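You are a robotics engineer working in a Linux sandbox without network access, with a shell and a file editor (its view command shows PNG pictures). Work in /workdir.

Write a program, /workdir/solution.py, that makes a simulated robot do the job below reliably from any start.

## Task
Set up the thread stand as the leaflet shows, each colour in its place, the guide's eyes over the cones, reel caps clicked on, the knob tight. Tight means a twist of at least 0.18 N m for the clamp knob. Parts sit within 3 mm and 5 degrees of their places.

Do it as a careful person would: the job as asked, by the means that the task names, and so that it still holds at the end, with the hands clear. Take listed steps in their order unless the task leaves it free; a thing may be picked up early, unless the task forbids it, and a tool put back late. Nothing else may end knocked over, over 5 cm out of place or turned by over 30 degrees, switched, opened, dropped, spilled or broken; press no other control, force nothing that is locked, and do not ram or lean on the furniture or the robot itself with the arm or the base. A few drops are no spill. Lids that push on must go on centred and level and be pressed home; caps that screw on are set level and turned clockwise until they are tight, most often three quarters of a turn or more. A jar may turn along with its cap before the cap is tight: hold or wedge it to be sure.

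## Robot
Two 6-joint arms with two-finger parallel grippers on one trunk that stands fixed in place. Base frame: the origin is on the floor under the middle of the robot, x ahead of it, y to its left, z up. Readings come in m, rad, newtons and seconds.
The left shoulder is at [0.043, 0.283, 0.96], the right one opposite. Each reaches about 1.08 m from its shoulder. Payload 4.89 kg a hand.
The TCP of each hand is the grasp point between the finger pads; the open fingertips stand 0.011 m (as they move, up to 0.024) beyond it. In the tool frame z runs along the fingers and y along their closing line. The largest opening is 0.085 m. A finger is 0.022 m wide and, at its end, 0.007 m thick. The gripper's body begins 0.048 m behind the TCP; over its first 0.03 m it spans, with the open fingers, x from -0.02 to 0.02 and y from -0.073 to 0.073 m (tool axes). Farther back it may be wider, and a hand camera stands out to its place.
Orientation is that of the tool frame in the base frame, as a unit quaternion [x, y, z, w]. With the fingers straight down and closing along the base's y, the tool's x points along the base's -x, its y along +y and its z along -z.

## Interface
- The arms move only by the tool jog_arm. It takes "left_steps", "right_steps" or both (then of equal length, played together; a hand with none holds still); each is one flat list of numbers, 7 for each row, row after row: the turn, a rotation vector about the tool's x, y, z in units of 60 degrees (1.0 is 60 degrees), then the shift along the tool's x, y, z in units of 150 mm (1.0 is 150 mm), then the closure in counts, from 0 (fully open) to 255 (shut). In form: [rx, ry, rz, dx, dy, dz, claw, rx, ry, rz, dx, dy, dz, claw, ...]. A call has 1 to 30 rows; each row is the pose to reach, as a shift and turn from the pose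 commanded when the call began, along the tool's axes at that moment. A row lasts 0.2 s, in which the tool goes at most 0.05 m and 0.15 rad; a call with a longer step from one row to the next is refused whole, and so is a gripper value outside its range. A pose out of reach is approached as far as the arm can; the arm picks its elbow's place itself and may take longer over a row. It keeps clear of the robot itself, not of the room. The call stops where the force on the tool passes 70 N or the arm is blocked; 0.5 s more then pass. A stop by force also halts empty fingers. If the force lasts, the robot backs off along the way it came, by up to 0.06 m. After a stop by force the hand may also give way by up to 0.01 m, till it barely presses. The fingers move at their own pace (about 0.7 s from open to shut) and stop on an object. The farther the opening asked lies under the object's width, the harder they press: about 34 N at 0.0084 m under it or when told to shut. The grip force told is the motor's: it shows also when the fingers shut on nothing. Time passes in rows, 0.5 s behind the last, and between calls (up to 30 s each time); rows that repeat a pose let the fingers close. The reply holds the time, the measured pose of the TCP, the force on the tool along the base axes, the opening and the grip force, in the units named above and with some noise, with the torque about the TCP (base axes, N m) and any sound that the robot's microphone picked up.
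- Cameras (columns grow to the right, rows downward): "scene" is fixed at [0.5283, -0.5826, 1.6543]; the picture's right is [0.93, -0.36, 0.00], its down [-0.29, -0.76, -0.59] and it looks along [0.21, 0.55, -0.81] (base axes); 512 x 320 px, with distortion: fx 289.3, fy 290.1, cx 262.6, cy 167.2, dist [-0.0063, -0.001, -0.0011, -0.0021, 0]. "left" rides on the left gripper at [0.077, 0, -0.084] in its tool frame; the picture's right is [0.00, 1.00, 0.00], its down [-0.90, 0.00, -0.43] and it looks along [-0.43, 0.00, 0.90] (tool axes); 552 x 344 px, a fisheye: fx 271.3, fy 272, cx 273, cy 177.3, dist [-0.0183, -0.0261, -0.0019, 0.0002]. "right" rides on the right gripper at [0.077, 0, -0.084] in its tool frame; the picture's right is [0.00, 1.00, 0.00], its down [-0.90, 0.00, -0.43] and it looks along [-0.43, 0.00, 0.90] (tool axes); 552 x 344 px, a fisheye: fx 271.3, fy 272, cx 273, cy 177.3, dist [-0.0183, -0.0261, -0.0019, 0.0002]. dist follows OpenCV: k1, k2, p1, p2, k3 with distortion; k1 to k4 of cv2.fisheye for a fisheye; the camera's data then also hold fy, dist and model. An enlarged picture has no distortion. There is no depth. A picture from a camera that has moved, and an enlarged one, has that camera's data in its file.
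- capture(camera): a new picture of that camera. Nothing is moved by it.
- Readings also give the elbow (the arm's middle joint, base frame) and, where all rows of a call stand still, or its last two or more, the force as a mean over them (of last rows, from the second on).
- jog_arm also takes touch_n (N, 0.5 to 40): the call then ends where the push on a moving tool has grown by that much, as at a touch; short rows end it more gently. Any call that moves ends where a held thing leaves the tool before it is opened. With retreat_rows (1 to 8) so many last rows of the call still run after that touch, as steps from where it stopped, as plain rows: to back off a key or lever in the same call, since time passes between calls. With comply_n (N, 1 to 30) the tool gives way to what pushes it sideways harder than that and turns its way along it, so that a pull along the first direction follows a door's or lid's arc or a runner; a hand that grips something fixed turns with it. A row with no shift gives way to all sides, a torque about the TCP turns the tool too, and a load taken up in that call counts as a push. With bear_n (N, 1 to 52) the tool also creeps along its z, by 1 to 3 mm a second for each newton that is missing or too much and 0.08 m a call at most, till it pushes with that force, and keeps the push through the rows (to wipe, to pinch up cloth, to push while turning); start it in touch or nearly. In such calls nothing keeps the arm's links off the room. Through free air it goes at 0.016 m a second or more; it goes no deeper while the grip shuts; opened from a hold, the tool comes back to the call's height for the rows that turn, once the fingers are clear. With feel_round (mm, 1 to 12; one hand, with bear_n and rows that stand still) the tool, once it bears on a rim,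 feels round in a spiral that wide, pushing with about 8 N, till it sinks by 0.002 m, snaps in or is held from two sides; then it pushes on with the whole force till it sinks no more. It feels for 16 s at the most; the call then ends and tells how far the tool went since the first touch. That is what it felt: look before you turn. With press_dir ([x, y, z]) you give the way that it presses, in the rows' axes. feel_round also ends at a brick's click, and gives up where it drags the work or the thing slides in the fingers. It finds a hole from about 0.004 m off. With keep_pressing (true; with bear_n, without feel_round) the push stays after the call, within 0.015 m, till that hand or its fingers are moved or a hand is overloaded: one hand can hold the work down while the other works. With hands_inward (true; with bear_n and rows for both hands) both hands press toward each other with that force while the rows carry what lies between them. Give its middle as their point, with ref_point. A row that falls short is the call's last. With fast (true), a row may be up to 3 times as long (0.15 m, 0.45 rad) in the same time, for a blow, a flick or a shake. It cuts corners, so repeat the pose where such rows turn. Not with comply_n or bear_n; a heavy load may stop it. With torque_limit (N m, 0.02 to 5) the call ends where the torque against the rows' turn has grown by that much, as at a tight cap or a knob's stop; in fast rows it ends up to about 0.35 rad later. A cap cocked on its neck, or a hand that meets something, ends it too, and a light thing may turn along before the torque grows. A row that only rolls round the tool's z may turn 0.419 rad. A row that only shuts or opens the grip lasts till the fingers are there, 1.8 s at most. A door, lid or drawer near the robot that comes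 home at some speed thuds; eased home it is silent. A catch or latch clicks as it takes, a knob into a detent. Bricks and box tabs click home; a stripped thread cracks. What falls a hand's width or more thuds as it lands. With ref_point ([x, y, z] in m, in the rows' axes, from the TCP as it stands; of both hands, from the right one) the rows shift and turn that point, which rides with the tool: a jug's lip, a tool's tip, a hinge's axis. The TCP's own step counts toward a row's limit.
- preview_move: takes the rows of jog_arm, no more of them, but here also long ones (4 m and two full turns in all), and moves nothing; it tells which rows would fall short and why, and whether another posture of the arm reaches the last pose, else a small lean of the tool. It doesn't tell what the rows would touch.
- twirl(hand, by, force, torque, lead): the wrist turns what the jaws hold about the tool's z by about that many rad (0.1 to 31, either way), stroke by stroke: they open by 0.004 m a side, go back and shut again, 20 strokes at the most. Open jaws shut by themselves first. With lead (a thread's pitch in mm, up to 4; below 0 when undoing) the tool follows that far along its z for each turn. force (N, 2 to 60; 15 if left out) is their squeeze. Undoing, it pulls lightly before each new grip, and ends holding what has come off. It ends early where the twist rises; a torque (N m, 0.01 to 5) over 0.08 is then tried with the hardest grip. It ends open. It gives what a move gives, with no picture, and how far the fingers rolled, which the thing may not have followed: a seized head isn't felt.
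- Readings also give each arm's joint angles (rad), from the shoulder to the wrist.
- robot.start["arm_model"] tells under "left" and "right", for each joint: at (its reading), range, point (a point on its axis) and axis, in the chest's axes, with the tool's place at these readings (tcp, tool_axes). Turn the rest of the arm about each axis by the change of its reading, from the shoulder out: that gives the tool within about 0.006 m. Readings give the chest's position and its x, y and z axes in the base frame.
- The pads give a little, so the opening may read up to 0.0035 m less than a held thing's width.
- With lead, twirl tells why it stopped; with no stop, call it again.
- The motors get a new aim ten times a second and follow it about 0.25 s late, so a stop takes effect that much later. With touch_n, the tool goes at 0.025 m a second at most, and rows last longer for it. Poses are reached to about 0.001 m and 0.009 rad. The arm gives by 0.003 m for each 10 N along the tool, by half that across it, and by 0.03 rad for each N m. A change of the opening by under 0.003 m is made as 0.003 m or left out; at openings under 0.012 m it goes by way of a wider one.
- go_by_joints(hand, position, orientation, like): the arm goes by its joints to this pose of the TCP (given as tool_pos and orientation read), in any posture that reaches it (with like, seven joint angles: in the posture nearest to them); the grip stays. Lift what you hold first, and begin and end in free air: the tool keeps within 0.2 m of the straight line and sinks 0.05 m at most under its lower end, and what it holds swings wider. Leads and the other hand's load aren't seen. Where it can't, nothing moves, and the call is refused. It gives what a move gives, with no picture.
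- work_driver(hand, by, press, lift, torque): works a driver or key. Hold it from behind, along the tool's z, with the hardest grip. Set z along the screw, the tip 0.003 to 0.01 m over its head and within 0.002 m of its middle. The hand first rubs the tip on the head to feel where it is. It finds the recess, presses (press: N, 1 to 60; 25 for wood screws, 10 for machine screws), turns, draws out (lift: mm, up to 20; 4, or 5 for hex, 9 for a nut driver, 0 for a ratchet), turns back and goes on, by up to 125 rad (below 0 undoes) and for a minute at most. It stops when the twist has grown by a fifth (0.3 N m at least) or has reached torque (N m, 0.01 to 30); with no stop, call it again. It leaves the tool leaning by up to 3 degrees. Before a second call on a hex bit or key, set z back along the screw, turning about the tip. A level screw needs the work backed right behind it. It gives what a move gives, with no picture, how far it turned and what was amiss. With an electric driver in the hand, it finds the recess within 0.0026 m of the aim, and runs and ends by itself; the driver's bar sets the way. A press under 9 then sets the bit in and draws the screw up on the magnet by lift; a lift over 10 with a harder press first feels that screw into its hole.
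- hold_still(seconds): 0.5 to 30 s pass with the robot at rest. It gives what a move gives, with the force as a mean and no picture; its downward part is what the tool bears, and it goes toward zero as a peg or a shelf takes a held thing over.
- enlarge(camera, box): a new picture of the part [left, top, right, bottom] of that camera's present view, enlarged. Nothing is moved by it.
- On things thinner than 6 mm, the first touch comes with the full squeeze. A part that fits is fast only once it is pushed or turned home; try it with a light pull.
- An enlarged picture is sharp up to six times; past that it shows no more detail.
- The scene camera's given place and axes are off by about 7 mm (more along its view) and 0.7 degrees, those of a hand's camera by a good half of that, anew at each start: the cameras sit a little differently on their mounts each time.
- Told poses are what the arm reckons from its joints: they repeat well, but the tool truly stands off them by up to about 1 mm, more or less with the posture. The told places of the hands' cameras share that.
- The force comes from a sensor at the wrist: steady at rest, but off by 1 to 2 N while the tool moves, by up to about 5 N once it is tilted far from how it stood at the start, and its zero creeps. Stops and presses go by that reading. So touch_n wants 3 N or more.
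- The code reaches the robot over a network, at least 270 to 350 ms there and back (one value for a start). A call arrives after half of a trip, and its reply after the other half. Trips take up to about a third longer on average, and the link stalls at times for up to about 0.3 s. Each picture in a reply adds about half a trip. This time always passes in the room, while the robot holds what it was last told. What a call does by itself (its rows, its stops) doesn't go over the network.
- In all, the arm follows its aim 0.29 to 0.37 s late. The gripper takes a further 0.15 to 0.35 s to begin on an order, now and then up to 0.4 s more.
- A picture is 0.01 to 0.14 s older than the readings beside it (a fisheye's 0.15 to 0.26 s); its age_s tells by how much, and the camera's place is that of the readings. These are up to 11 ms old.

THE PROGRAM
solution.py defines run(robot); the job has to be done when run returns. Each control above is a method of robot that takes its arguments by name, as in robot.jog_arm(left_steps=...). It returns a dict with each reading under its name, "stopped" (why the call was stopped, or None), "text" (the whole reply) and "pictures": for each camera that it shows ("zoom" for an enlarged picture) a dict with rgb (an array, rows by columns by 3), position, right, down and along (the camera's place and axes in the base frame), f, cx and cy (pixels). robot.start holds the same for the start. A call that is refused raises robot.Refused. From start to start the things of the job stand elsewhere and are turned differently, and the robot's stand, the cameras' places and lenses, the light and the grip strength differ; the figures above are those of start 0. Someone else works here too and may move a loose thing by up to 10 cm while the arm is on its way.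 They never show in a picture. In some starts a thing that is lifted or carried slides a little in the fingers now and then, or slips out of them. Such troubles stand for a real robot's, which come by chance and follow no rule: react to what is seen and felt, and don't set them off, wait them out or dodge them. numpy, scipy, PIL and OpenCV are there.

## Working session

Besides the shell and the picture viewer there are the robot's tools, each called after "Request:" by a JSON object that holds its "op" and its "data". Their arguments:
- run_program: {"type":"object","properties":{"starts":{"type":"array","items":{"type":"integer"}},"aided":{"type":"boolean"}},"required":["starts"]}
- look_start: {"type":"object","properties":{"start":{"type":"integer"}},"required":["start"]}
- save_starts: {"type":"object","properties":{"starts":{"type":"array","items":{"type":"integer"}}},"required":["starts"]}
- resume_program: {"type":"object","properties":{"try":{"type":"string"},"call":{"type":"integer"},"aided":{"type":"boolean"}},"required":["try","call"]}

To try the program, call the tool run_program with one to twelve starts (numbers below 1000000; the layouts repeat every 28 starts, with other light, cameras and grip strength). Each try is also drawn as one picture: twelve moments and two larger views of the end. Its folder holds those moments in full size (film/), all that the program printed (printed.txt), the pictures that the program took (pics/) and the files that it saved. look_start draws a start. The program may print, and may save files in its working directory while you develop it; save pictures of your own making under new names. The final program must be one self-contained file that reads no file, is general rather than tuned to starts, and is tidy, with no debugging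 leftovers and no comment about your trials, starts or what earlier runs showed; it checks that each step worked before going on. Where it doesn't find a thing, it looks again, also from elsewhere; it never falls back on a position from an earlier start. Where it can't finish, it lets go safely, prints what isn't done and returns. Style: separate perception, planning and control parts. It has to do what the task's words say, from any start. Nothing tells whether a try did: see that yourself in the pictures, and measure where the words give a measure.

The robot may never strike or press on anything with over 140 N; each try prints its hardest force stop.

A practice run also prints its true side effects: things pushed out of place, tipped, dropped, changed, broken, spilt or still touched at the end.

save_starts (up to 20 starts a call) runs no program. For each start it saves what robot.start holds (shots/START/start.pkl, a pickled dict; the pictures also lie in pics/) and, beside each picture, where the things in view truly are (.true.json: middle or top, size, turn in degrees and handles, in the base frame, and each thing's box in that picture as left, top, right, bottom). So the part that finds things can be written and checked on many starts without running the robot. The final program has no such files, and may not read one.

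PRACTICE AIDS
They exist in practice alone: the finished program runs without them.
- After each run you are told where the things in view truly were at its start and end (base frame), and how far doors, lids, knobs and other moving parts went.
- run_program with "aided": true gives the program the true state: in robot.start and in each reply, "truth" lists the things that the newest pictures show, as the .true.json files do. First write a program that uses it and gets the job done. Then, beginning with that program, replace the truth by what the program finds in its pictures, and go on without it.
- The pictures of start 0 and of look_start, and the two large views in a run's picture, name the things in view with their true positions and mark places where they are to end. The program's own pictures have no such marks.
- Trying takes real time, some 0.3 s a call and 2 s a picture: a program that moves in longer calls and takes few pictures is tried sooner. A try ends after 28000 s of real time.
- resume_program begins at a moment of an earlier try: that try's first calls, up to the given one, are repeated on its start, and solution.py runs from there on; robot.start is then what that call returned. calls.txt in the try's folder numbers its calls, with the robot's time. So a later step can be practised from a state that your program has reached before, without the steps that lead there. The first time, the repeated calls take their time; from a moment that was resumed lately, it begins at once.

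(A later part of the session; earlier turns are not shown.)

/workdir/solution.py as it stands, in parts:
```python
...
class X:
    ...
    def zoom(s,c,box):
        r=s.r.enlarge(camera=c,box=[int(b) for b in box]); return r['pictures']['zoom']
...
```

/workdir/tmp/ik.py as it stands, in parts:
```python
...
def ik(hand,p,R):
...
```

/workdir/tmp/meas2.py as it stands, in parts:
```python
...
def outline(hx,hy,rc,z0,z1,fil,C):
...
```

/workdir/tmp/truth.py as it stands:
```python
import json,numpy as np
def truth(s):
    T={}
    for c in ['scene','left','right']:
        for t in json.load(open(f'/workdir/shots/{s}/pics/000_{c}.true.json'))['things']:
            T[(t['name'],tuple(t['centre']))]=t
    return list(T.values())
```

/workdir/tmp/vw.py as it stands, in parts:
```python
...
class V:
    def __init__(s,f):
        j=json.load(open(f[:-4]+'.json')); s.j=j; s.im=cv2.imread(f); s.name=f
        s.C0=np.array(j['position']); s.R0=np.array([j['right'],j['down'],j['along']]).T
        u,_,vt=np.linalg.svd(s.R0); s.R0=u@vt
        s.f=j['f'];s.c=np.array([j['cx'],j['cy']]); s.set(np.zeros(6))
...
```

View /workdir/tmp/g.png

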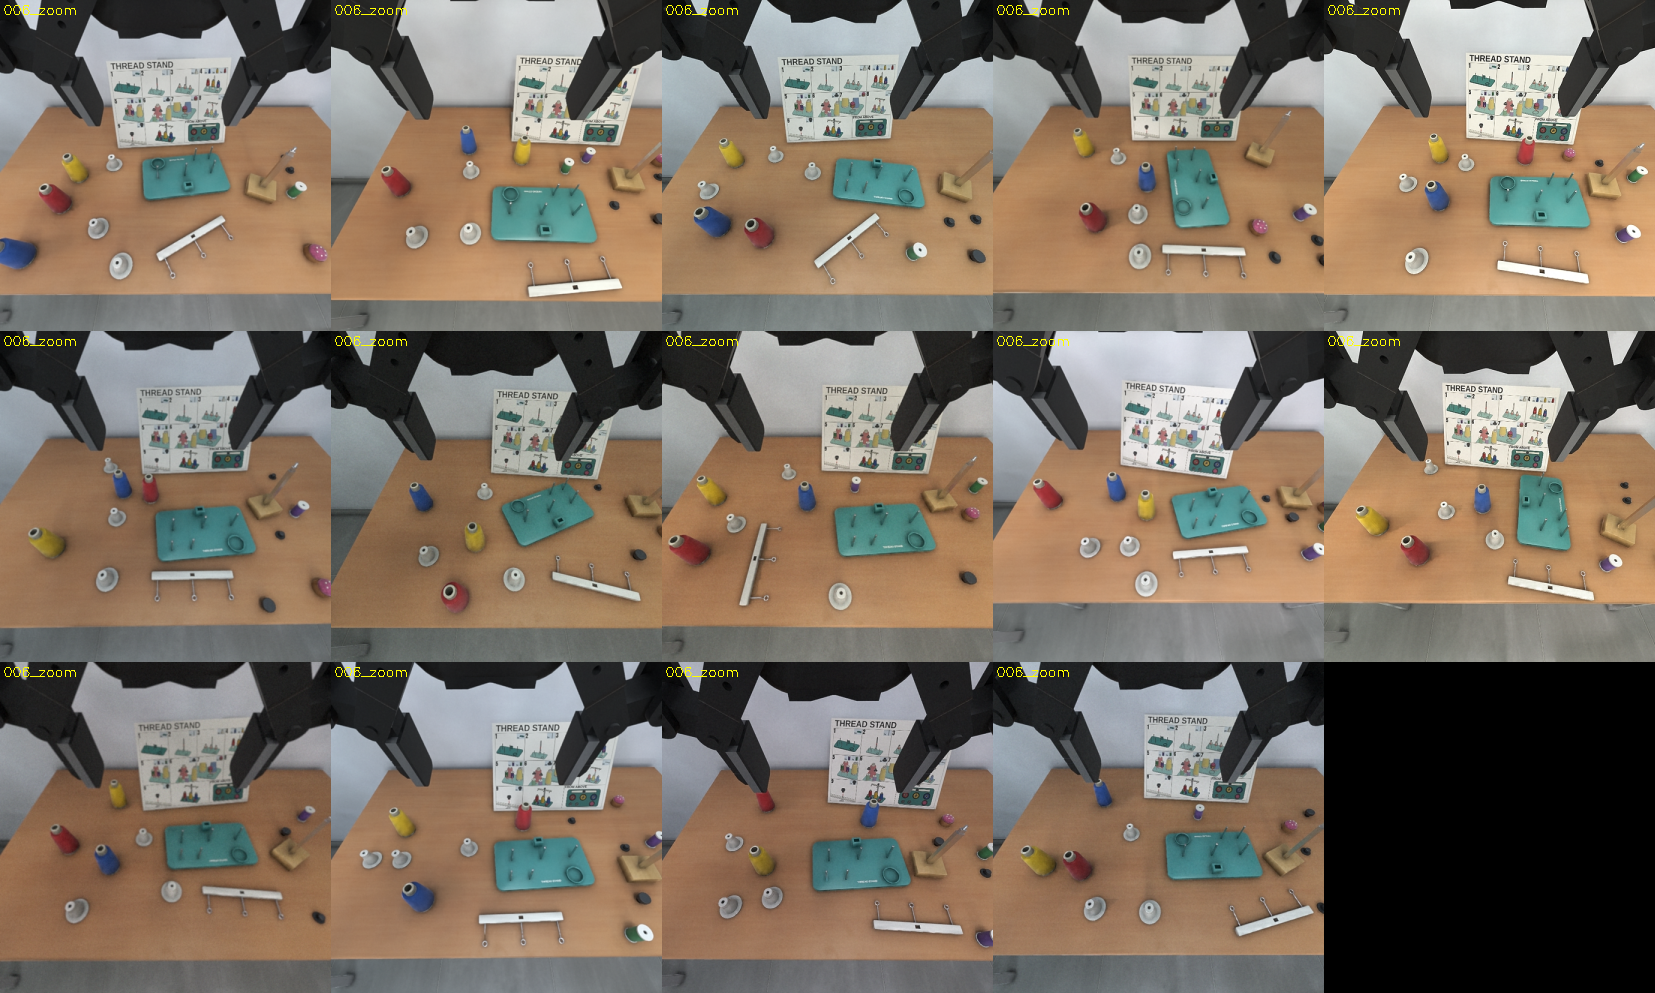

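```bash
cd /workdir
cat > dev/a_geometry.py <<'E'
"""Sets up the thread stand as its leaflet shows.

The file has five parts: geometry (shapes of the kit and of the hand), perception (pictures to
poses), planning (grasps and paths), control (arm moves and contacts) and the job itself.
Lengths are in metres, angles in radians.
"""
import itertools
from dataclasses import dataclass, field

import cv2
import numpy as np
from scipy.spatial.transform import Rotation

DEG = np.pi / 180
UP = np.array([0.0, 0.0, 1.0])
HANDS = ("left", "right")
SIDE = {"left": 1, "right": -1}


class Setback(Exception):
    """A step did not work out; it may be tried again."""


# ======================================================================================
# Geometry
# ======================================================================================

def turn(vector):
    return Rotation.from_rotvec(vector).as_matrix()


def turn_vector(matrix):
    return Rotation.from_matrix(matrix).as_rotvec()


def yaw_turn(angle):
    c, s = np.cos(angle), np.sin(angle)
    return np.array([[c, -s, 0.0], [s, c, 0.0], [0.0, 0.0, 1.0]])


def wrap(angle, period=2 * np.pi):
    return (angle + period / 2) % period - period / 2


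def unit(vectors):
    return vectors / np.maximum(np.linalg.norm(vectors, axis=-1, keepdims=True), 1e-12)


class Pose:
    """A place and an orientation; the columns of R are the frame's axes."""

    def __init__(self, p=(0, 0, 0), R=None):
        self.p = np.array(p, float)
        self.R = np.eye(3) if R is None else np.array(R, float)

    def __mul__(self, other):
        return Pose(self.p + self.R @ other.p, self.R @ other.R)

    def inverse(self):
        return Pose(-self.R.T @ self.p, self.R.T)

    def apply(self, points):
        return np.asarray(points) @ self.R.T + self.p

    def local(self, points):
        return (np.asarray(points) - self.p) @ self.R

    def shifted(self, shift):
        return Pose(self.p + shift, self.R)

    def raised(self, height):
        return Pose(self.p + height * UP, self.R)

    def nudged(self, change):
        """Shifted by change[:3] and turned by change[3:], both in the parent's axes."""
        return Pose(self.p + change[:3], turn(change[3:]) @ self.R)

    @property
    def yaw(self):
        return np.arctan2(self.R[1, 0], self.R[0, 0])

    @property
    def tilt(self):
        return np.arccos(np.clip(self.R[2, 2], -1, 1))


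def line(start, end, spacing=0.003):
    """Sample points along a straight edge, with its direction at each."""
    start, end = np.array(start, float), np.array(end, float)
    count = int(np.clip(np.linalg.norm(end - start) / spacing, 3, 24))
    share = (np.arange(count) + 1.0) / (count + 1)
    return start + share[:, None] * (end - start), np.tile(unit(end - start), (count, 1))


def circle(centre, radius):
    """Sample points round a level circle, with its direction at each."""
    count = int(np.clip(radius / 0.0004, 12, 40))
    angle = (np.arange(count) + 0.5) * 2 * np.pi / count
    c, s = np.cos(angle), np.sin(angle)
    return centre + radius * np.c_[c, s, 0 * c], np.c_[-s, c, 0 * c]


def box_distance(excess):
    """Signed distance from the excesses over a box's half sizes (last axis)."""
    return np.linalg.norm(np.maximum(excess, 0), axis=-1) + np.minimum(excess.max(axis=-1), 0)


class Round:
    """An upright frustum. `seen` names the edges that show: (f)oot, (w)alls, (t)op."""

    def __init__(self, radii, heights, seen="", at=(0, 0), bore=None):
        self.radii = np.broadcast_to(np.array(radii, float), 2)
        self.heights = np.array(heights, float)
        self.seen, self.at, self.bore = seen, np.array(at, float), bore

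    def distance(self, points):
        z = points[..., 2]
        radial = np.hypot(points[..., 0] - self.at[0], points[..., 1] - self.at[1])
        radial = radial - np.interp(z, self.heights, self.radii)
        axial = np.maximum(self.heights[0] - z, z - self.heights[1])
        outside = np.hypot(np.maximum(radial, 0), np.maximum(axial, 0))
        return outside + np.minimum(np.maximum(radial, axial), 0)

    def edges(self, eye):
        foot, top = (np.append(self.at, z) for z in self.heights)
        if "f" in self.seen:
            yield circle(foot, self.radii[0])
        if "t" in self.seen:
            yield circle(top, self.radii[1])
        if self.bore:
            yield circle(top, self.bore)
        slope = np.diff(self.radii)[0] / np.diff(self.heights)[0]
        sight = eye - foot
        cosine = (self.radii[0] + slope * sight[2]) / max(np.hypot(*sight[:2]), 1e-9)
        if "w" in self.seen and abs(cosine) < 0.98:
            for side in (1, -1):
                angle = np.arctan2(sight[1], sight[0]) + side * np.arccos(cosine)
                outward = np.array([np.cos(angle), np.sin(angle), 0])
                yield line(foot + self.radii[0] * outward, top + self.radii[1] * outward)

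    def skin(self):
        count = int(np.diff(self.heights)[0] / 0.012) + 2
        rings = [circle(np.append(self.at, z), r)[0][::2] for z, r in
                 zip(np.linspace(*self.heights, count), np.linspace(*self.radii, count))]
        return np.vstack(rings)


class Brick:
    """A box, given by its spans. `seen` names the edges that show: (f)oot, (w)alls, (t)op."""

    def __init__(self, x, y, z, seen="", hole=None):
        spans = np.sort(np.array([x, y, z], float), axis=1)
        self.centre, self.half = spans.mean(axis=1), np.diff(spans, axis=1)[:, 0] / 2
        self.seen, self.hole = seen, hole

    def distance(self, points):
        return box_distance(np.abs(points - self.centre) - self.half)

    def corners(self):
        return self.centre + self.half * np.array(list(itertools.product((-1, 1), repeat=3)))

    def edges(self, eye):
        ring = np.array([[1, 1], [-1, 1], [-1, -1], [1, -1]])

        def loop(half, level):
            return self.centre + np.c_[ring * half, np.full(4, level * self.half[2])]

        foot, top = loop(self.half[:2], -1), loop(self.half[:2], 1)
        loops = [rim for rim, key in ((foot, "f"), (top, "t")) if key in self.seen]
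        if self.hole:
            loops.append(loop(np.array(self.hole) / 2, 1))
        for rim in loops:
            for i in range(4):
                yield line(rim[i - 1], rim[i], 0.002)
        if "w" in self.seen:
            for i in range(4):
                yield line(foot[i], top[i])

    def skin(self, spacing=0.007):
        counts = np.ceil(2 * self.half / spacing).astype(int) + 1
        grid = np.array(list(itertools.product(*(np.linspace(-1, 1, n) for n in counts))))
        return self.centre + self.half * grid[np.abs(grid).max(axis=1) > 0.999]


class Slab(Brick):
    """A plate with round corners and eased edges; only its outline shows."""

    def __init__(self, half_x, half_y, height, corner, ease):
        super().__init__((-half_x, half_x), (-half_y, half_y), (0, height))
        self.corner, self.ease = corner, ease
        inner = self.half[:2] - corner
        rim, outward = [], []
        for axis, sign in itertools.product((0, 1), (1, -1)):
            normal = sign * np.eye(2)[axis]
            for along in np.linspace(-1, 1, int(np.clip(inner[1 - axis] / 0.004, 3, 28))):
                rim.append(normal * self.half[:2] + along * (inner * np.eye(2)[1 - axis]))
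                outward.append(normal)
        if corner > 0.008:
            for angle in np.arange(11.25, 360, 22.5) * DEG:
                normal = np.array([np.cos(angle), np.sin(angle)])
                rim.append(np.sign(normal) * inner + corner * normal)
                outward.append(normal)
        self.rim, self.outward = np.array(rim), np.array(outward)

    def distance(self, points):
        excess = np.abs(points - self.centre) - self.half
        flat = box_distance(excess[..., :2] + self.corner) - self.corner
        return box_distance(np.stack([flat, excess[..., 2]], axis=-1) + self.ease) - self.ease

    def edges(self, eye):
        top = 2 * self.half[2]
        facing = ((eye[:2] - self.rim) * self.outward).sum(axis=1)
        normal = unit(np.c_[np.full(len(facing), eye[2] - top), -facing])
        level = np.where(facing < 0, top - self.ease, self.ease) + self.ease * normal[:, 1]
        flat = self.rim + self.outward * (self.ease * (normal[:, 0] - 1))[:, None]
        yield np.c_[flat, level], np.c_[-self.outward[:, 1], self.outward[:, 0], 0 * level]


def both(half):
    return (-half, half)


# The kit. Each part's frame lies in the middle of its foot, z up. The base's y points to its socket.
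PLATE_TOP = 0.013
CONE_PINS = [(x, 0.007) for x in (-0.09, 0.0, 0.09)]
REEL_PINS = [(x, -0.053) for x in (-0.1, -0.045)]
CONE_PIN_TOP, REEL_PIN_TOP = 0.084, 0.080
SOCKET, SOCKET_TOP = (0.0, 0.057), 0.042
RING, RING_TOP = (0.086, -0.05), 0.021
MAST_SHOULDER, MAST_LENGTH = 0.180, 0.205
MAST_IN_BLOCK, BLOCK_TOP = 0.006, 0.032
LEAFLET_SIZE, LEAFLET_LEAN = (0.42, 0.297), 26 * DEG

CONE = [Round(0.0275, (0, 0.004), "f"), Round((0.029, 0.0215), (0.006, 0.092), "w"),
        Round((0.0215, 0.018), (0.092, 0.0965)), Round(0.012, (0.0965, 0.1115), "wt", bore=0.0077)]
REEL = [Round(0.0152, (0, 0.0035), "f"), Round(0.0141, (0.0035, 0.0515), "w"),
        Round(0.0152, (0.0515, 0.055), "t", bore=0.003)]
SHAPES = {
    "base": [Slab(0.14, 0.078, PLATE_TOP, 0.021, 0.002),
             Brick(both(0.014), SOCKET[1] + np.array(both(0.011)), (PLATE_TOP, SOCKET_TOP),
                   hole=(0.0166, 0.0106)),
             Round(0.025, (PLATE_TOP, RING_TOP), at=RING)]
            + [Round(0.003, (PLATE_TOP, CONE_PIN_TOP - 0.001), "t", at) for at in CONE_PINS]
            + [Round(0.0025, (PLATE_TOP, REEL_PIN_TOP - 0.001), "t", at) for at in REEL_PINS],
    "block": [Slab(0.04, 0.035, BLOCK_TOP, 0.004, 0.004)],
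    "mast": [Brick(both(0.008), both(0.005), (0, MAST_SHOULDER), "wt"),
             Brick(both(0.0055), both(0.0035), (MAST_SHOULDER, 0.1925), "wt"),
             Round(0.003, (0.1925, MAST_LENGTH - 0.001), "w")],
    "holder": [Round(0.028, (0, 0.004), "ft"), Round((0.018, 0.0112), (0.004, 0.036), "w"),
               Round(0.011, (0.036, 0.0495), "wt", bore=0.0035)],
    "red cone": CONE, "yellow cone": CONE, "blue cone": CONE,
    "green reel": REEL, "purple reel": REEL,
    "cap": [Round(0.014, (0, 0.0025), "ft"), Round(0.0075, (0.0025, 0.0155), "wt")],
    "cushion": [Round(0.02, (0, 0.022), "fwt"), Round((0.0195, 0.0155), (0.022, 0.031), "w"),
                Round((0.0155, 0.01), (0.031, 0.037))],
    "guide": [Slab(0.105, 0.009, 0.014, 0.0015, 0.0015),
              Brick(both(0.007), both(0.005), (0.013, 0.014), hole=(0.0116, 0.0076))]
             + [Brick(x + np.array(both(0.001)), (-0.044, -0.009), (0.006, 0.008)) for x, _ in CONE_PINS]
             + [Round(0.006, (0.0065, 0.0075), "t", (x, -0.05)) for x, _ in CONE_PINS],
    "knob": [Round(0.0085, (0, 0.012), "fw"), Round(0.0142, (0.012, 0.0245), "fwt")],
    "leaflet": [Brick(both(LEAFLET_SIZE[0] / 2), (0, LEAFLET_SIZE[1]), (-0.003, 0), "t")],
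}
SKINS = {kind: np.vstack([solid.skin() for solid in solids])
         for kind, solids in SHAPES.items() if kind != "leaflet"}
BOUNDS = {kind: Brick(*zip(skin.min(axis=0) - 0.001, skin.max(axis=0) + 0.001))
          for kind, skin in SKINS.items()}
BOUNDS["leaflet"] = SHAPES["leaflet"][0]


@dataclass(eq=False)
class Thing:
    kind: str
    pose: Pose

    def distance(self, points, within=0.05):
        """Signed distance of points to the thing; exact only up to `within`."""
        local = self.pose.local(points)
        distance = BOUNDS[self.kind].distance(local)
        near = distance < within
        if near.any():
            distance[near] = np.min([s.distance(local[near]) for s in SHAPES[self.kind]], axis=0)
        return distance

    def edges(self, eye):
        """Points and directions, in the thing's frame, of the edges that may show from `eye`."""
        eye = self.pose.local(eye)
        points, directions = zip(*(e for solid in SHAPES[self.kind] for e in solid.edges(eye)))
        return np.vstack(points), np.vstack(directions)

    def skin(self):
        return self.pose.apply(SKINS[self.kind])

    @property
    def middle(self):
        return self.pose.apply(BOUNDS[self.kind].centre)


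# The hand, in the tool frame.
WIDEST = 0.085
PAD_HALF_WIDTH = 0.011
CAMERA_PLACE = np.array([0.077, 0.0, -0.084])


def fingertip(opening):
    """How far the fingertips stand beyond the TCP."""
    return np.interp(opening, [0, 0.028, 0.043, 0.057, 0.07, 0.085],
                     [0.0245, 0.0243, 0.0228, 0.0203, 0.0168, 0.011])


def finger_bricks(opening):
    tip, gap = fingertip(opening), opening / 2
    knuckle = np.interp(opening, [0, 0.03, WIDEST], [0.063, 0.068, 0.076])
    bricks = []
    for side in (1, -1):
        for half_x, y, z in ((PAD_HALF_WIDTH, (gap, gap + 0.007), (tip - 0.007, tip)),
                             (PAD_HALF_WIDTH, (gap, gap + 0.014), (tip - 0.039, tip - 0.007)),
                             (0.016, (gap + 0.001, gap + 0.032), (tip - 0.058, tip - 0.039)),
                             (0.019, (0.02, (gap + 0.032 + knuckle) / 2 + 0.003), (-0.06, tip - 0.058)),
                             (0.019, (0.03, knuckle), (-0.095, -0.048))):
            bricks.append(Brick(both(half_x), side * np.array(y), z))
    return bricks


PALM = Brick(both(0.02), both(0.044), (-0.105, -0.048))
HAND_BODY = [PALM,
             Brick((-0.056, -0.02), both(0.019), (-0.124, -0.084)),
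             Brick((0.063, 0.102), both(0.016), (-0.118, -0.078)),
             Brick((0.03, 0.07), both(0.007), (-0.128, -0.1))]
E
cat > dev/b_perception.py <<'E'


# ======================================================================================
# Perception
# ======================================================================================

FISHEYE_SIZE = np.array([552, 344])
TABLE_HEIGHT = 0.74  # nominal; measured when the cameras are calibrated


class View:
    """An enlarged (pinhole) picture from a hand's camera."""

    def __init__(self, picture, tool, opening, mount):
        axes = np.column_stack([picture[key] for key in ("right", "down", "along")])
        u, _, vt = np.linalg.svd(axes)
        self.told = Pose(picture["position"], u @ vt)
        self.tool, self.opening, self.mount = tool, opening, mount
        self.f, self.centre = picture["f"], np.array([picture["cx"], picture["cy"]])
        self.rgb = np.asarray(picture["rgb"], np.float32) / 255
        self.size = np.array(self.rgb.shape[1::-1])
        self._slopes, self._colours, self._hand_mask = {}, None, (None, None)

    @property
    def camera(self):
        """Where the camera truly is: the told pose, corrected by the error of its mount."""
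        return self.told * Pose(self.mount[:3], turn(self.mount[3:]))

    def project(self, points, camera=None):
        local = (camera or self.camera).local(points)
        return self.f * local[..., :2] / np.maximum(local[..., 2:], 1e-3) + self.centre

    def pixel_size(self, point):
        return max(self.camera.local(point)[2], 0.03) / self.f

    def sample(self, image, pixels):
        """Values of an image at pixels (rows by columns by 2); zero outside of it."""
        pixels = np.clip(pixels, -9, 9999).astype(np.float32)
        return cv2.remap(image, pixels[..., 0], pixels[..., 1], cv2.INTER_LINEAR)

    def slopes(self, blur):
        """Colour gradients along the columns and along the rows."""
        if blur not in self._slopes:
            lab = cv2.cvtColor(self.rgb, cv2.COLOR_RGB2Lab) * np.float32([1, 1.5, 1.5])
            lab = cv2.GaussianBlur(lab, (0, 0), blur)
            self._slopes[blur] = [cv2.Sobel(lab, -1, *order, scale=blur / 8) for order in ((1, 0), (0, 1))]
        return self._slopes[blur]

    def edge_strength(self, pixels, normals, blur):
        """Colour change across an edge; pixels is points by trials by 2, normals points by 2."""
        across = sum(self.sample(slope, pixels) * normals[:, i, None, None].astype(np.float32)
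                     for i, slope in enumerate(self.slopes(blur)))
        return np.linalg.norm(across, axis=-1)

    def open_to_view(self):
        """1 where the robot's own hand is not in the way."""
        key = self.mount.tobytes()
        if self._hand_mask[0] != key:
            margin = 0.0015 if self.mount.any() else 0.007
            mask = np.ones(self.rgb.shape[:2], np.uint8)
            for brick in finger_bricks(self.opening) + [PALM]:
                corners = brick.corners() + margin * np.sign(brick.corners() - brick.centre)
                pixels = np.clip(self.project(self.tool.apply(corners)), -5000, 5000)
                cv2.fillConvexPoly(mask, cv2.convexHull(pixels.astype(np.int32)), 0)
            self._hand_mask = (key, mask.astype(np.float32))
        return self._hand_mask[1]

    def sees(self, points, things):
        """Which points are in the picture and hidden neither by the hand nor by the things."""
        camera = self.camera
        pixels = self.project(points, camera)
        seen = ((pixels > 4) & (pixels < self.size - 5)).all(axis=1)
        seen &= self.sample(self.open_to_view(), pixels[None])[0] > 0.99
        if seen.any():
            reach = np.r_[np.arange(0.0015, 0.03, 0.0015), np.arange(0.03, 0.26, 0.004)]
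            rays = points[seen, None] + reach[:, None] * unit(camera.p - points[seen])[:, None]
            free = np.ones(len(rays), bool)
            for thing in things:
                radius = np.linalg.norm(BOUNDS[thing.kind].half)
                if np.linalg.norm(rays[::3, ::6] - thing.middle, axis=-1).min() < radius + 0.04:
                    free &= thing.distance(rays, within=0.0).min(axis=1) > -0.0004
            seen[seen] = free
        return seen


class EdgeSet:
    """The visible edge points of one thing in one view."""

    def __init__(self, view, thing, others):
        points, directions = thing.edges(view.camera.p)
        seen = view.sees(thing.pose.apply(points), [thing] + [t for t in others if t is not thing])
        self.view, self.points, self.directions = view, points[seen], directions[seen]
        self.targets = self.normals = self.found = None

    def __len__(self):
        return len(self.points)

    def projected(self, pose):
        camera = self.view.camera
        pixels = self.view.project(pose.apply(self.points), camera)
        along = unit(self.view.project(pose.apply(self.points + 1e-4 * self.directions), camera) - pixels)
        return pixels, np.c_[along[:, 1], -along[:, 0]]

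    def match(self, pose, reach):
        """Finds the edge nearest to each point, within `reach` pixels across it."""
        pixels, normals = self.projected(pose)
        step = 0.5
        across = np.arange(-reach - step, reach + 1.5 * step, step)
        trials = pixels[:, None] + across[:, None] * normals[:, None]
        along = np.c_[-normals[:, 1], normals[:, 0]][:, None]
        strength = np.mean([self.view.edge_strength(trials + s * along, normals, 1.0)
                            for s in (-1.5, 0, 1.5)], axis=0)
        middle, before, after = strength[:, 1:-1], strength[:, :-2], strength[:, 2:]
        merit = np.where((middle >= before) & (middle > after), np.sqrt(middle), 0)
        best = (merit * np.exp(-0.5 * (across[1:-1] / (0.7 * reach)) ** 2)).argmax(axis=1)
        rows = np.arange(len(best))
        a, b, c = before[rows, best], middle[rows, best], after[rows, best]
        offset = across[best + 1] + step * np.clip(0.5 * (a - c) / np.minimum(a - 2 * b + c, -1e-6), -1, 1)
        self.targets, self.normals = pixels + offset[:, None] * normals, normals
        self.found = np.where(merit[rows, best] > 0, np.clip((b - 0.7) / 1.5, 0, 1), 0)

    def misfit(self, pose):
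        return ((self.view.project(pose.apply(self.points)) - self.targets) * self.normals).sum(axis=1)


def least_squares(misfit, weights, start, spread, scale):
    """Robust Gauss-Newton with a prior of the given spread round zero; gives x and its covariance."""
    x = start.copy()
    free = np.flatnonzero(spread)
    prior = np.diag(spread[free] ** -2.0)
    residual = misfit(x)
    slopes = np.column_stack([(misfit(x + 1e-5 * np.eye(len(x))[i]) - residual) / 1e-5 for i in free])
    for _ in range(6):
        weighted = slopes * (weights / (1 + (residual / scale) ** 2) ** 2)[:, None]
        normal = weighted.T @ slopes + prior
        step = -np.linalg.solve(normal, weighted.T @ residual + prior @ x[free])
        x[free] += step
        residual = residual + slopes @ step
    covariance = np.zeros((len(x), len(x)))
    covariance[np.ix_(free, free)] = np.linalg.inv(normal)
    return x, covariance


@dataclass
class Fit:
    """A fitted pose, the share of its edges that the pictures bear out, and its uncertainty."""
    pose: Pose
    support: float = 0.0
    count: int = 0
    doubt: np.ndarray = field(default_factory=lambda: np.full(6, np.inf))


def coarse_search(edge_sets, pose, reach, yaws=(0.0,)):
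    """The level shift (within `reach`) and turn that put the most edge points on edges."""
    pixel = min(e.view.pixel_size(pose.p) for e in edge_sets)
    step = max(1.5 * pixel, reach / 16)
    axis = np.arange(-np.ceil(reach / step), np.ceil(reach / step) + 1) * step
    shifts = np.array([(x, y, 0) for x in axis for y in axis])
    best = (-1.0, pose)
    for yaw in yaws:
        turned = Pose(pose.p, yaw_turn(yaw) @ pose.R)
        score = np.zeros(len(shifts))
        for edges in edge_sets:
            view, some = edges.view, slice(None, None, 1 + len(edges) // 130)
            blur = float(np.clip(np.round(0.6 * step / view.pixel_size(pose.p)), 1, 4))
            trials = view.project(turned.apply(edges.points[some])[:, None] + shifts)
            strength = view.edge_strength(trials, edges.projected(turned)[1][some], blur)
            score += (strength / (strength + 2.5)).mean(axis=0) * len(edges)
        score *= 1 - 0.04 * (np.linalg.norm(shifts, axis=1) / reach) ** 2
        if score.max() > best[0]:
            best = (score.max(), turned.shifted(shifts[score.argmax()]))
    return best[1]


def fit_pose(thing, views, others, spread, reach=0.0, yaws=(0.0,)):
    """Fits a thing's edges to the views. `spread` is the prior for its shift and turn (0: fixed)."""
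    def edges_at(pose):
        trial = Thing(thing.kind, pose)
        sets = [EdgeSet(view, trial, [t for t in others if t is not thing]) for view in views]
        return [edges for edges in sets if len(edges) >= 6]

    start, spread = thing.pose, np.array(spread, float)
    edge_sets = edges_at(start)
    if reach and edge_sets:
        start = coarse_search(edge_sets, start, reach, yaws)
        edge_sets = edges_at(start)
    if not edge_sets:
        return Fit(start)
    change = np.zeros(6)

    def misfit(x):
        return np.concatenate([edges.misfit(start.nudged(x)) for edges in edge_sets])

    for pixels in (7, 4, 3, 2.5):
        for edges in edge_sets:
            edges.match(start.nudged(change), pixels)
        found = np.concatenate([edges.found for edges in edge_sets])
        change, covariance = least_squares(misfit, found, change, spread, 0.6 * pixels)
    support = (found * (np.abs(misfit(change)) < 1.5)).mean()
    return Fit(start.nudged(change), support, len(found), np.sqrt(np.diag(covariance)))


def calibrate(base, views, mounts):
    """Fits the base's pose and the errors of the cameras' mounts together; gives the support."""
    start, x = base.pose, np.zeros(6 + 6 * len(mounts))
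    x[6:] = np.concatenate(mounts)
    spread = np.r_[0.02, 0.02, 0.01, 0, 0, 0.1, np.tile([0.006] * 3 + [0.008] * 3, len(mounts))]

    def adopt(values):
        for i, mount in enumerate(mounts):
            mount[:] = values[6 + 6 * i:12 + 6 * i]
        base.pose = start.nudged(values[:6])

    def misfit(values):
        adopt(values)
        return np.concatenate([edges.misfit(base.pose) for edges in edge_sets])

    edge_sets = []
    for view in views:  # at first each view finds the base by itself, as the mounts are not known
        adopt(x)
        fit = fit_pose(base, [view], [], [0.01, 0.01, 0.01, 0.01, 0.01, 0.03], 0.022, np.arange(-2, 3) * 1.5 * DEG)
        edges = EdgeSet(view, Thing("base", fit.pose), [])
        if fit.support > 0.4 and len(edges) > 30:
            edges.match(fit.pose, 2.5)
            edge_sets.append(edges)
    if len(edge_sets) < 3:
        return 0.0
    for scale in (30, 10, 3):
        x, _ = least_squares(misfit, np.concatenate([e.found for e in edge_sets]), x, spread, scale)
    adopt(x)
    edge_sets = [edges for edges in (EdgeSet(view, base, []) for view in views) if len(edges) > 30]
    for pixels in (4, 3, 2):
        for edges in edge_sets:
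            edges.match(base.pose, pixels)
        found = np.concatenate([edges.found for edges in edge_sets])
        x, _ = least_squares(misfit, found, x, spread, 0.6 * pixels)
        adopt(x)
    return (found * (np.abs(misfit(x)) < 1.5)).mean()
E
cat > dev/off.py <<'E'
"""offline helpers"""
import sys,glob,json,re,time,pickle
sys.path.insert(0,'/workdir/tmp')
from truth import truth
for f in sorted(glob.glob('/workdir/dev/[a-e]_*.py')): exec(compile(open(f).read(),f,'exec'))
np.set_printoptions(precision=4,suppress=True,linewidth=170)
CAM_R=np.array([[0,1,0],[-0.9029,0,-0.4299],[-0.4299,0,0.9029]]).T
def load(f,mount=None,opening=0.085):
    j=json.load(open(f[:-4]+'.json')); j['rgb']=cv2.imread(f)[:,:,::-1]
    v=View(j,None,opening,np.zeros(6) if mount is None else mount); v.tool=v.told*Pose(CAMERA_PLACE,CAM_R).inverse(); v.name=f
    return v
NAMES={'thread stand base':'base','cone holder':'holder','red overlock cone':'red cone','yellow overlock cone':'yellow cone','blue overlock cone':'blue cone','green cotton reel':'green reel','purple cotton reel':'purple reel','pin cushion':'cushion','guide mast':'mast','thread guide':'guide','reel cap':'cap','clamp knob':'knob'}
def true_things(s):
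    out=[]
    for t in truth(s%28):
        if t['name'] not in NAMES: continue
        k=NAMES[t['name']]; P=Pose([*t['centre'][:2],t['foot_top_z'][0]],yaw_turn(t['yaw']*DEG))
        if k=='guide': P=P*Pose([0,0.0235,0])
        out.append(Thing(k,P))
        if k=='mast': out.append(Thing('block',P.raised(-0.006)))
    return out
def draw(view,things,others=None,scale=2,crop=None):
    im=(view.rgb[:,:,::-1]*255).astype(np.uint8).copy()
    im[view.open_to_view()<0.5,0]=90
    im=cv2.resize(im,None,fx=scale,fy=scale,interpolation=cv2.INTER_CUBIC)
    for t in things:
        e=EdgeSet(view,t,others if others is not None else things)
        if not len(e): continue
        e.match(t.pose,2.5); ok=(e.found>0.5)&(np.abs(e.misfit(t.pose))<1.5)
        for u,o in zip(e.projected(t.pose)[0],ok):
            cv2.circle(im,tuple(np.round(((u+0.5)*scale-0.5)*8).astype(int)),int(5*scale),(0,255,0) if o else (0,0,255),-1,cv2.LINE_AA,3)
    return im
def sheet(ims,cols,f='/workdir/tmp/g.png'):
    ims=list(ims)
    while len(ims)%cols: ims.append(ims[0]*0)
    cv2.imwrite(f,np.vstack([np.hstack(ims[i:i+cols]) for i in range(0,len(ims),cols)]))
def survey_views(d):
    F=sorted(glob.glob(d+'/pics/*zoom.png')); m={h:np.zeros(6) for h in HANDS}
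    return [load(f,m['right' if i in(1,3) else 'left']) for i,f in enumerate(F)],m
E
cat > tmp/t1.py <<'E'
exec(open('/workdir/dev/off.py').read())
for d in sorted(glob.glob('runs/01[01]_start*')):
    s=int(d.split('start')[1]); vs,m=survey_views(d); T=true_things(s); b=[t for t in T if t.kind=='base'][0]; p0=b.pose
    t=time.time(); sup=calibrate(b,vs,list(m.values()))
    print(s,'%.2f'%sup,np.round(1000*(b.pose.p-p0.p),1),'%.1f'%((b.pose.yaw-p0.yaw)/DEG),np.round(m['left']*1000,1),np.round(m['right']*1000,1),'%.1fs'%(time.time()-t))
    pickle.dump((m,b.pose.p,b.pose.R),open(f'tmp/cal{s}.pkl','wb'))
sheet([draw(v,T,scale=1.5) for v in (vs[2],vs[3],vs[5],vs[6])],2)
E
python3 tmp/t1.py
```

```text
1 0.89 [ 1.3 -0.8  1.1] -0.0 [-2.3  2.  -3.9  1.6  0.2  0. ] [ 2.3  8.4  1.  11.3 -8.5 -2.2] 0.6s
2 0.92 [-1.8  0.7  1.2] -0.1 [ 1.2  1.4  9.8 -0.2  5.2 -6.9] [-5.7 12.   1.1 11.5 -3.3 -1.7] 0.5s
3 0.92 [-0.5 -0.6  0.9] 0.1 [ 2.5 -2.8 -2.7 -0.7 -4.7 -2.9] [ 1.3  4.3 -4.8 -3.3 -2.6  3.4] 0.5s
8 0.92 [1.1 0.1 1.3] -0.1 [ 2.  -4.  -4.5 -1.  -2.  -7.3] [ 4.3  4.1 -1.3  4.1 -3.1  1.3] 0.5s
12 0.93 [-0.9 -0.9  1.1] -0.3 [ 2.6 -0.9  3.8  8.2  8.   2.9] [-5.4  8.2 -1.7 16.5 -5.3 -4.8] 0.5s
13 0.92 [ 0.3 -0.3  1.4] 0.4 [ 2.  -2.5  0.1 -2.4 -3.7  6. ] [-4.5  2.  -1.9  0.8 -1.6 -3.2] 0.5s
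15 0.90 [-0.4 -0.6  0.8] 0.2 [-1.8  5.5 -3.7  2.   1.9 -6.5] [ 2.9  5.1 -7.3 13.1 -2.9 -1.3] 0.5s
20 0.93 [0.8 1.1 0.8] 0.1 [-0.1 -0.8  4.5  2.5  3.6 -1.3] [ 3.5  5.4  4.2  8.8 -3.1  4.5] 0.5s
22 0.93 [ 0.4 -1.   1.1] -0.3 [-1.6 -0.1  8.9  7.2 -7.2 -1.4] [ 1.1  4.8  9.6  4.9 -1.7  1. ] 0.5s
27 0.89 [-0.1  0.6 -1.1] 0.3 [-1.2  3.9 -0.5 -0.8 -0.5 -3.7] [2.  1.8 3.2 2.6 5.1 1.1] 0.6s
4 0.92 [1.  1.1 1.3] 0.5 [ 1.4  2.7  3.5 -0.5 -2.4 -1.6] [ 0.2  1.4  1.  10.2  5.6  1. ] 0.5s
6 0.93 [-0.9 -0.1 -0.1] 0.1 [-2.   0.6  0.8  1.8  1.9 10.9] [ 1.1  0.6 -0.4  1.2 -7.7 -3.4] 0.5s
7 0.92 [-1.1 -0.4  1.1] 0.5 [ 1.3  5.5  1.2  1.4  9.1 -1.8] [  2.6  -0.3 -10.3   7.9  -9.5  -0.4] 0.5s
9 0.88 [1.5 0.4 1.5] -0.5 [ 0.9 -0.5 -3.3  5.2  4.4 -0.5] [ 1.8  8.5  2.4 21.1  4.4 -1.7] 0.5s
```

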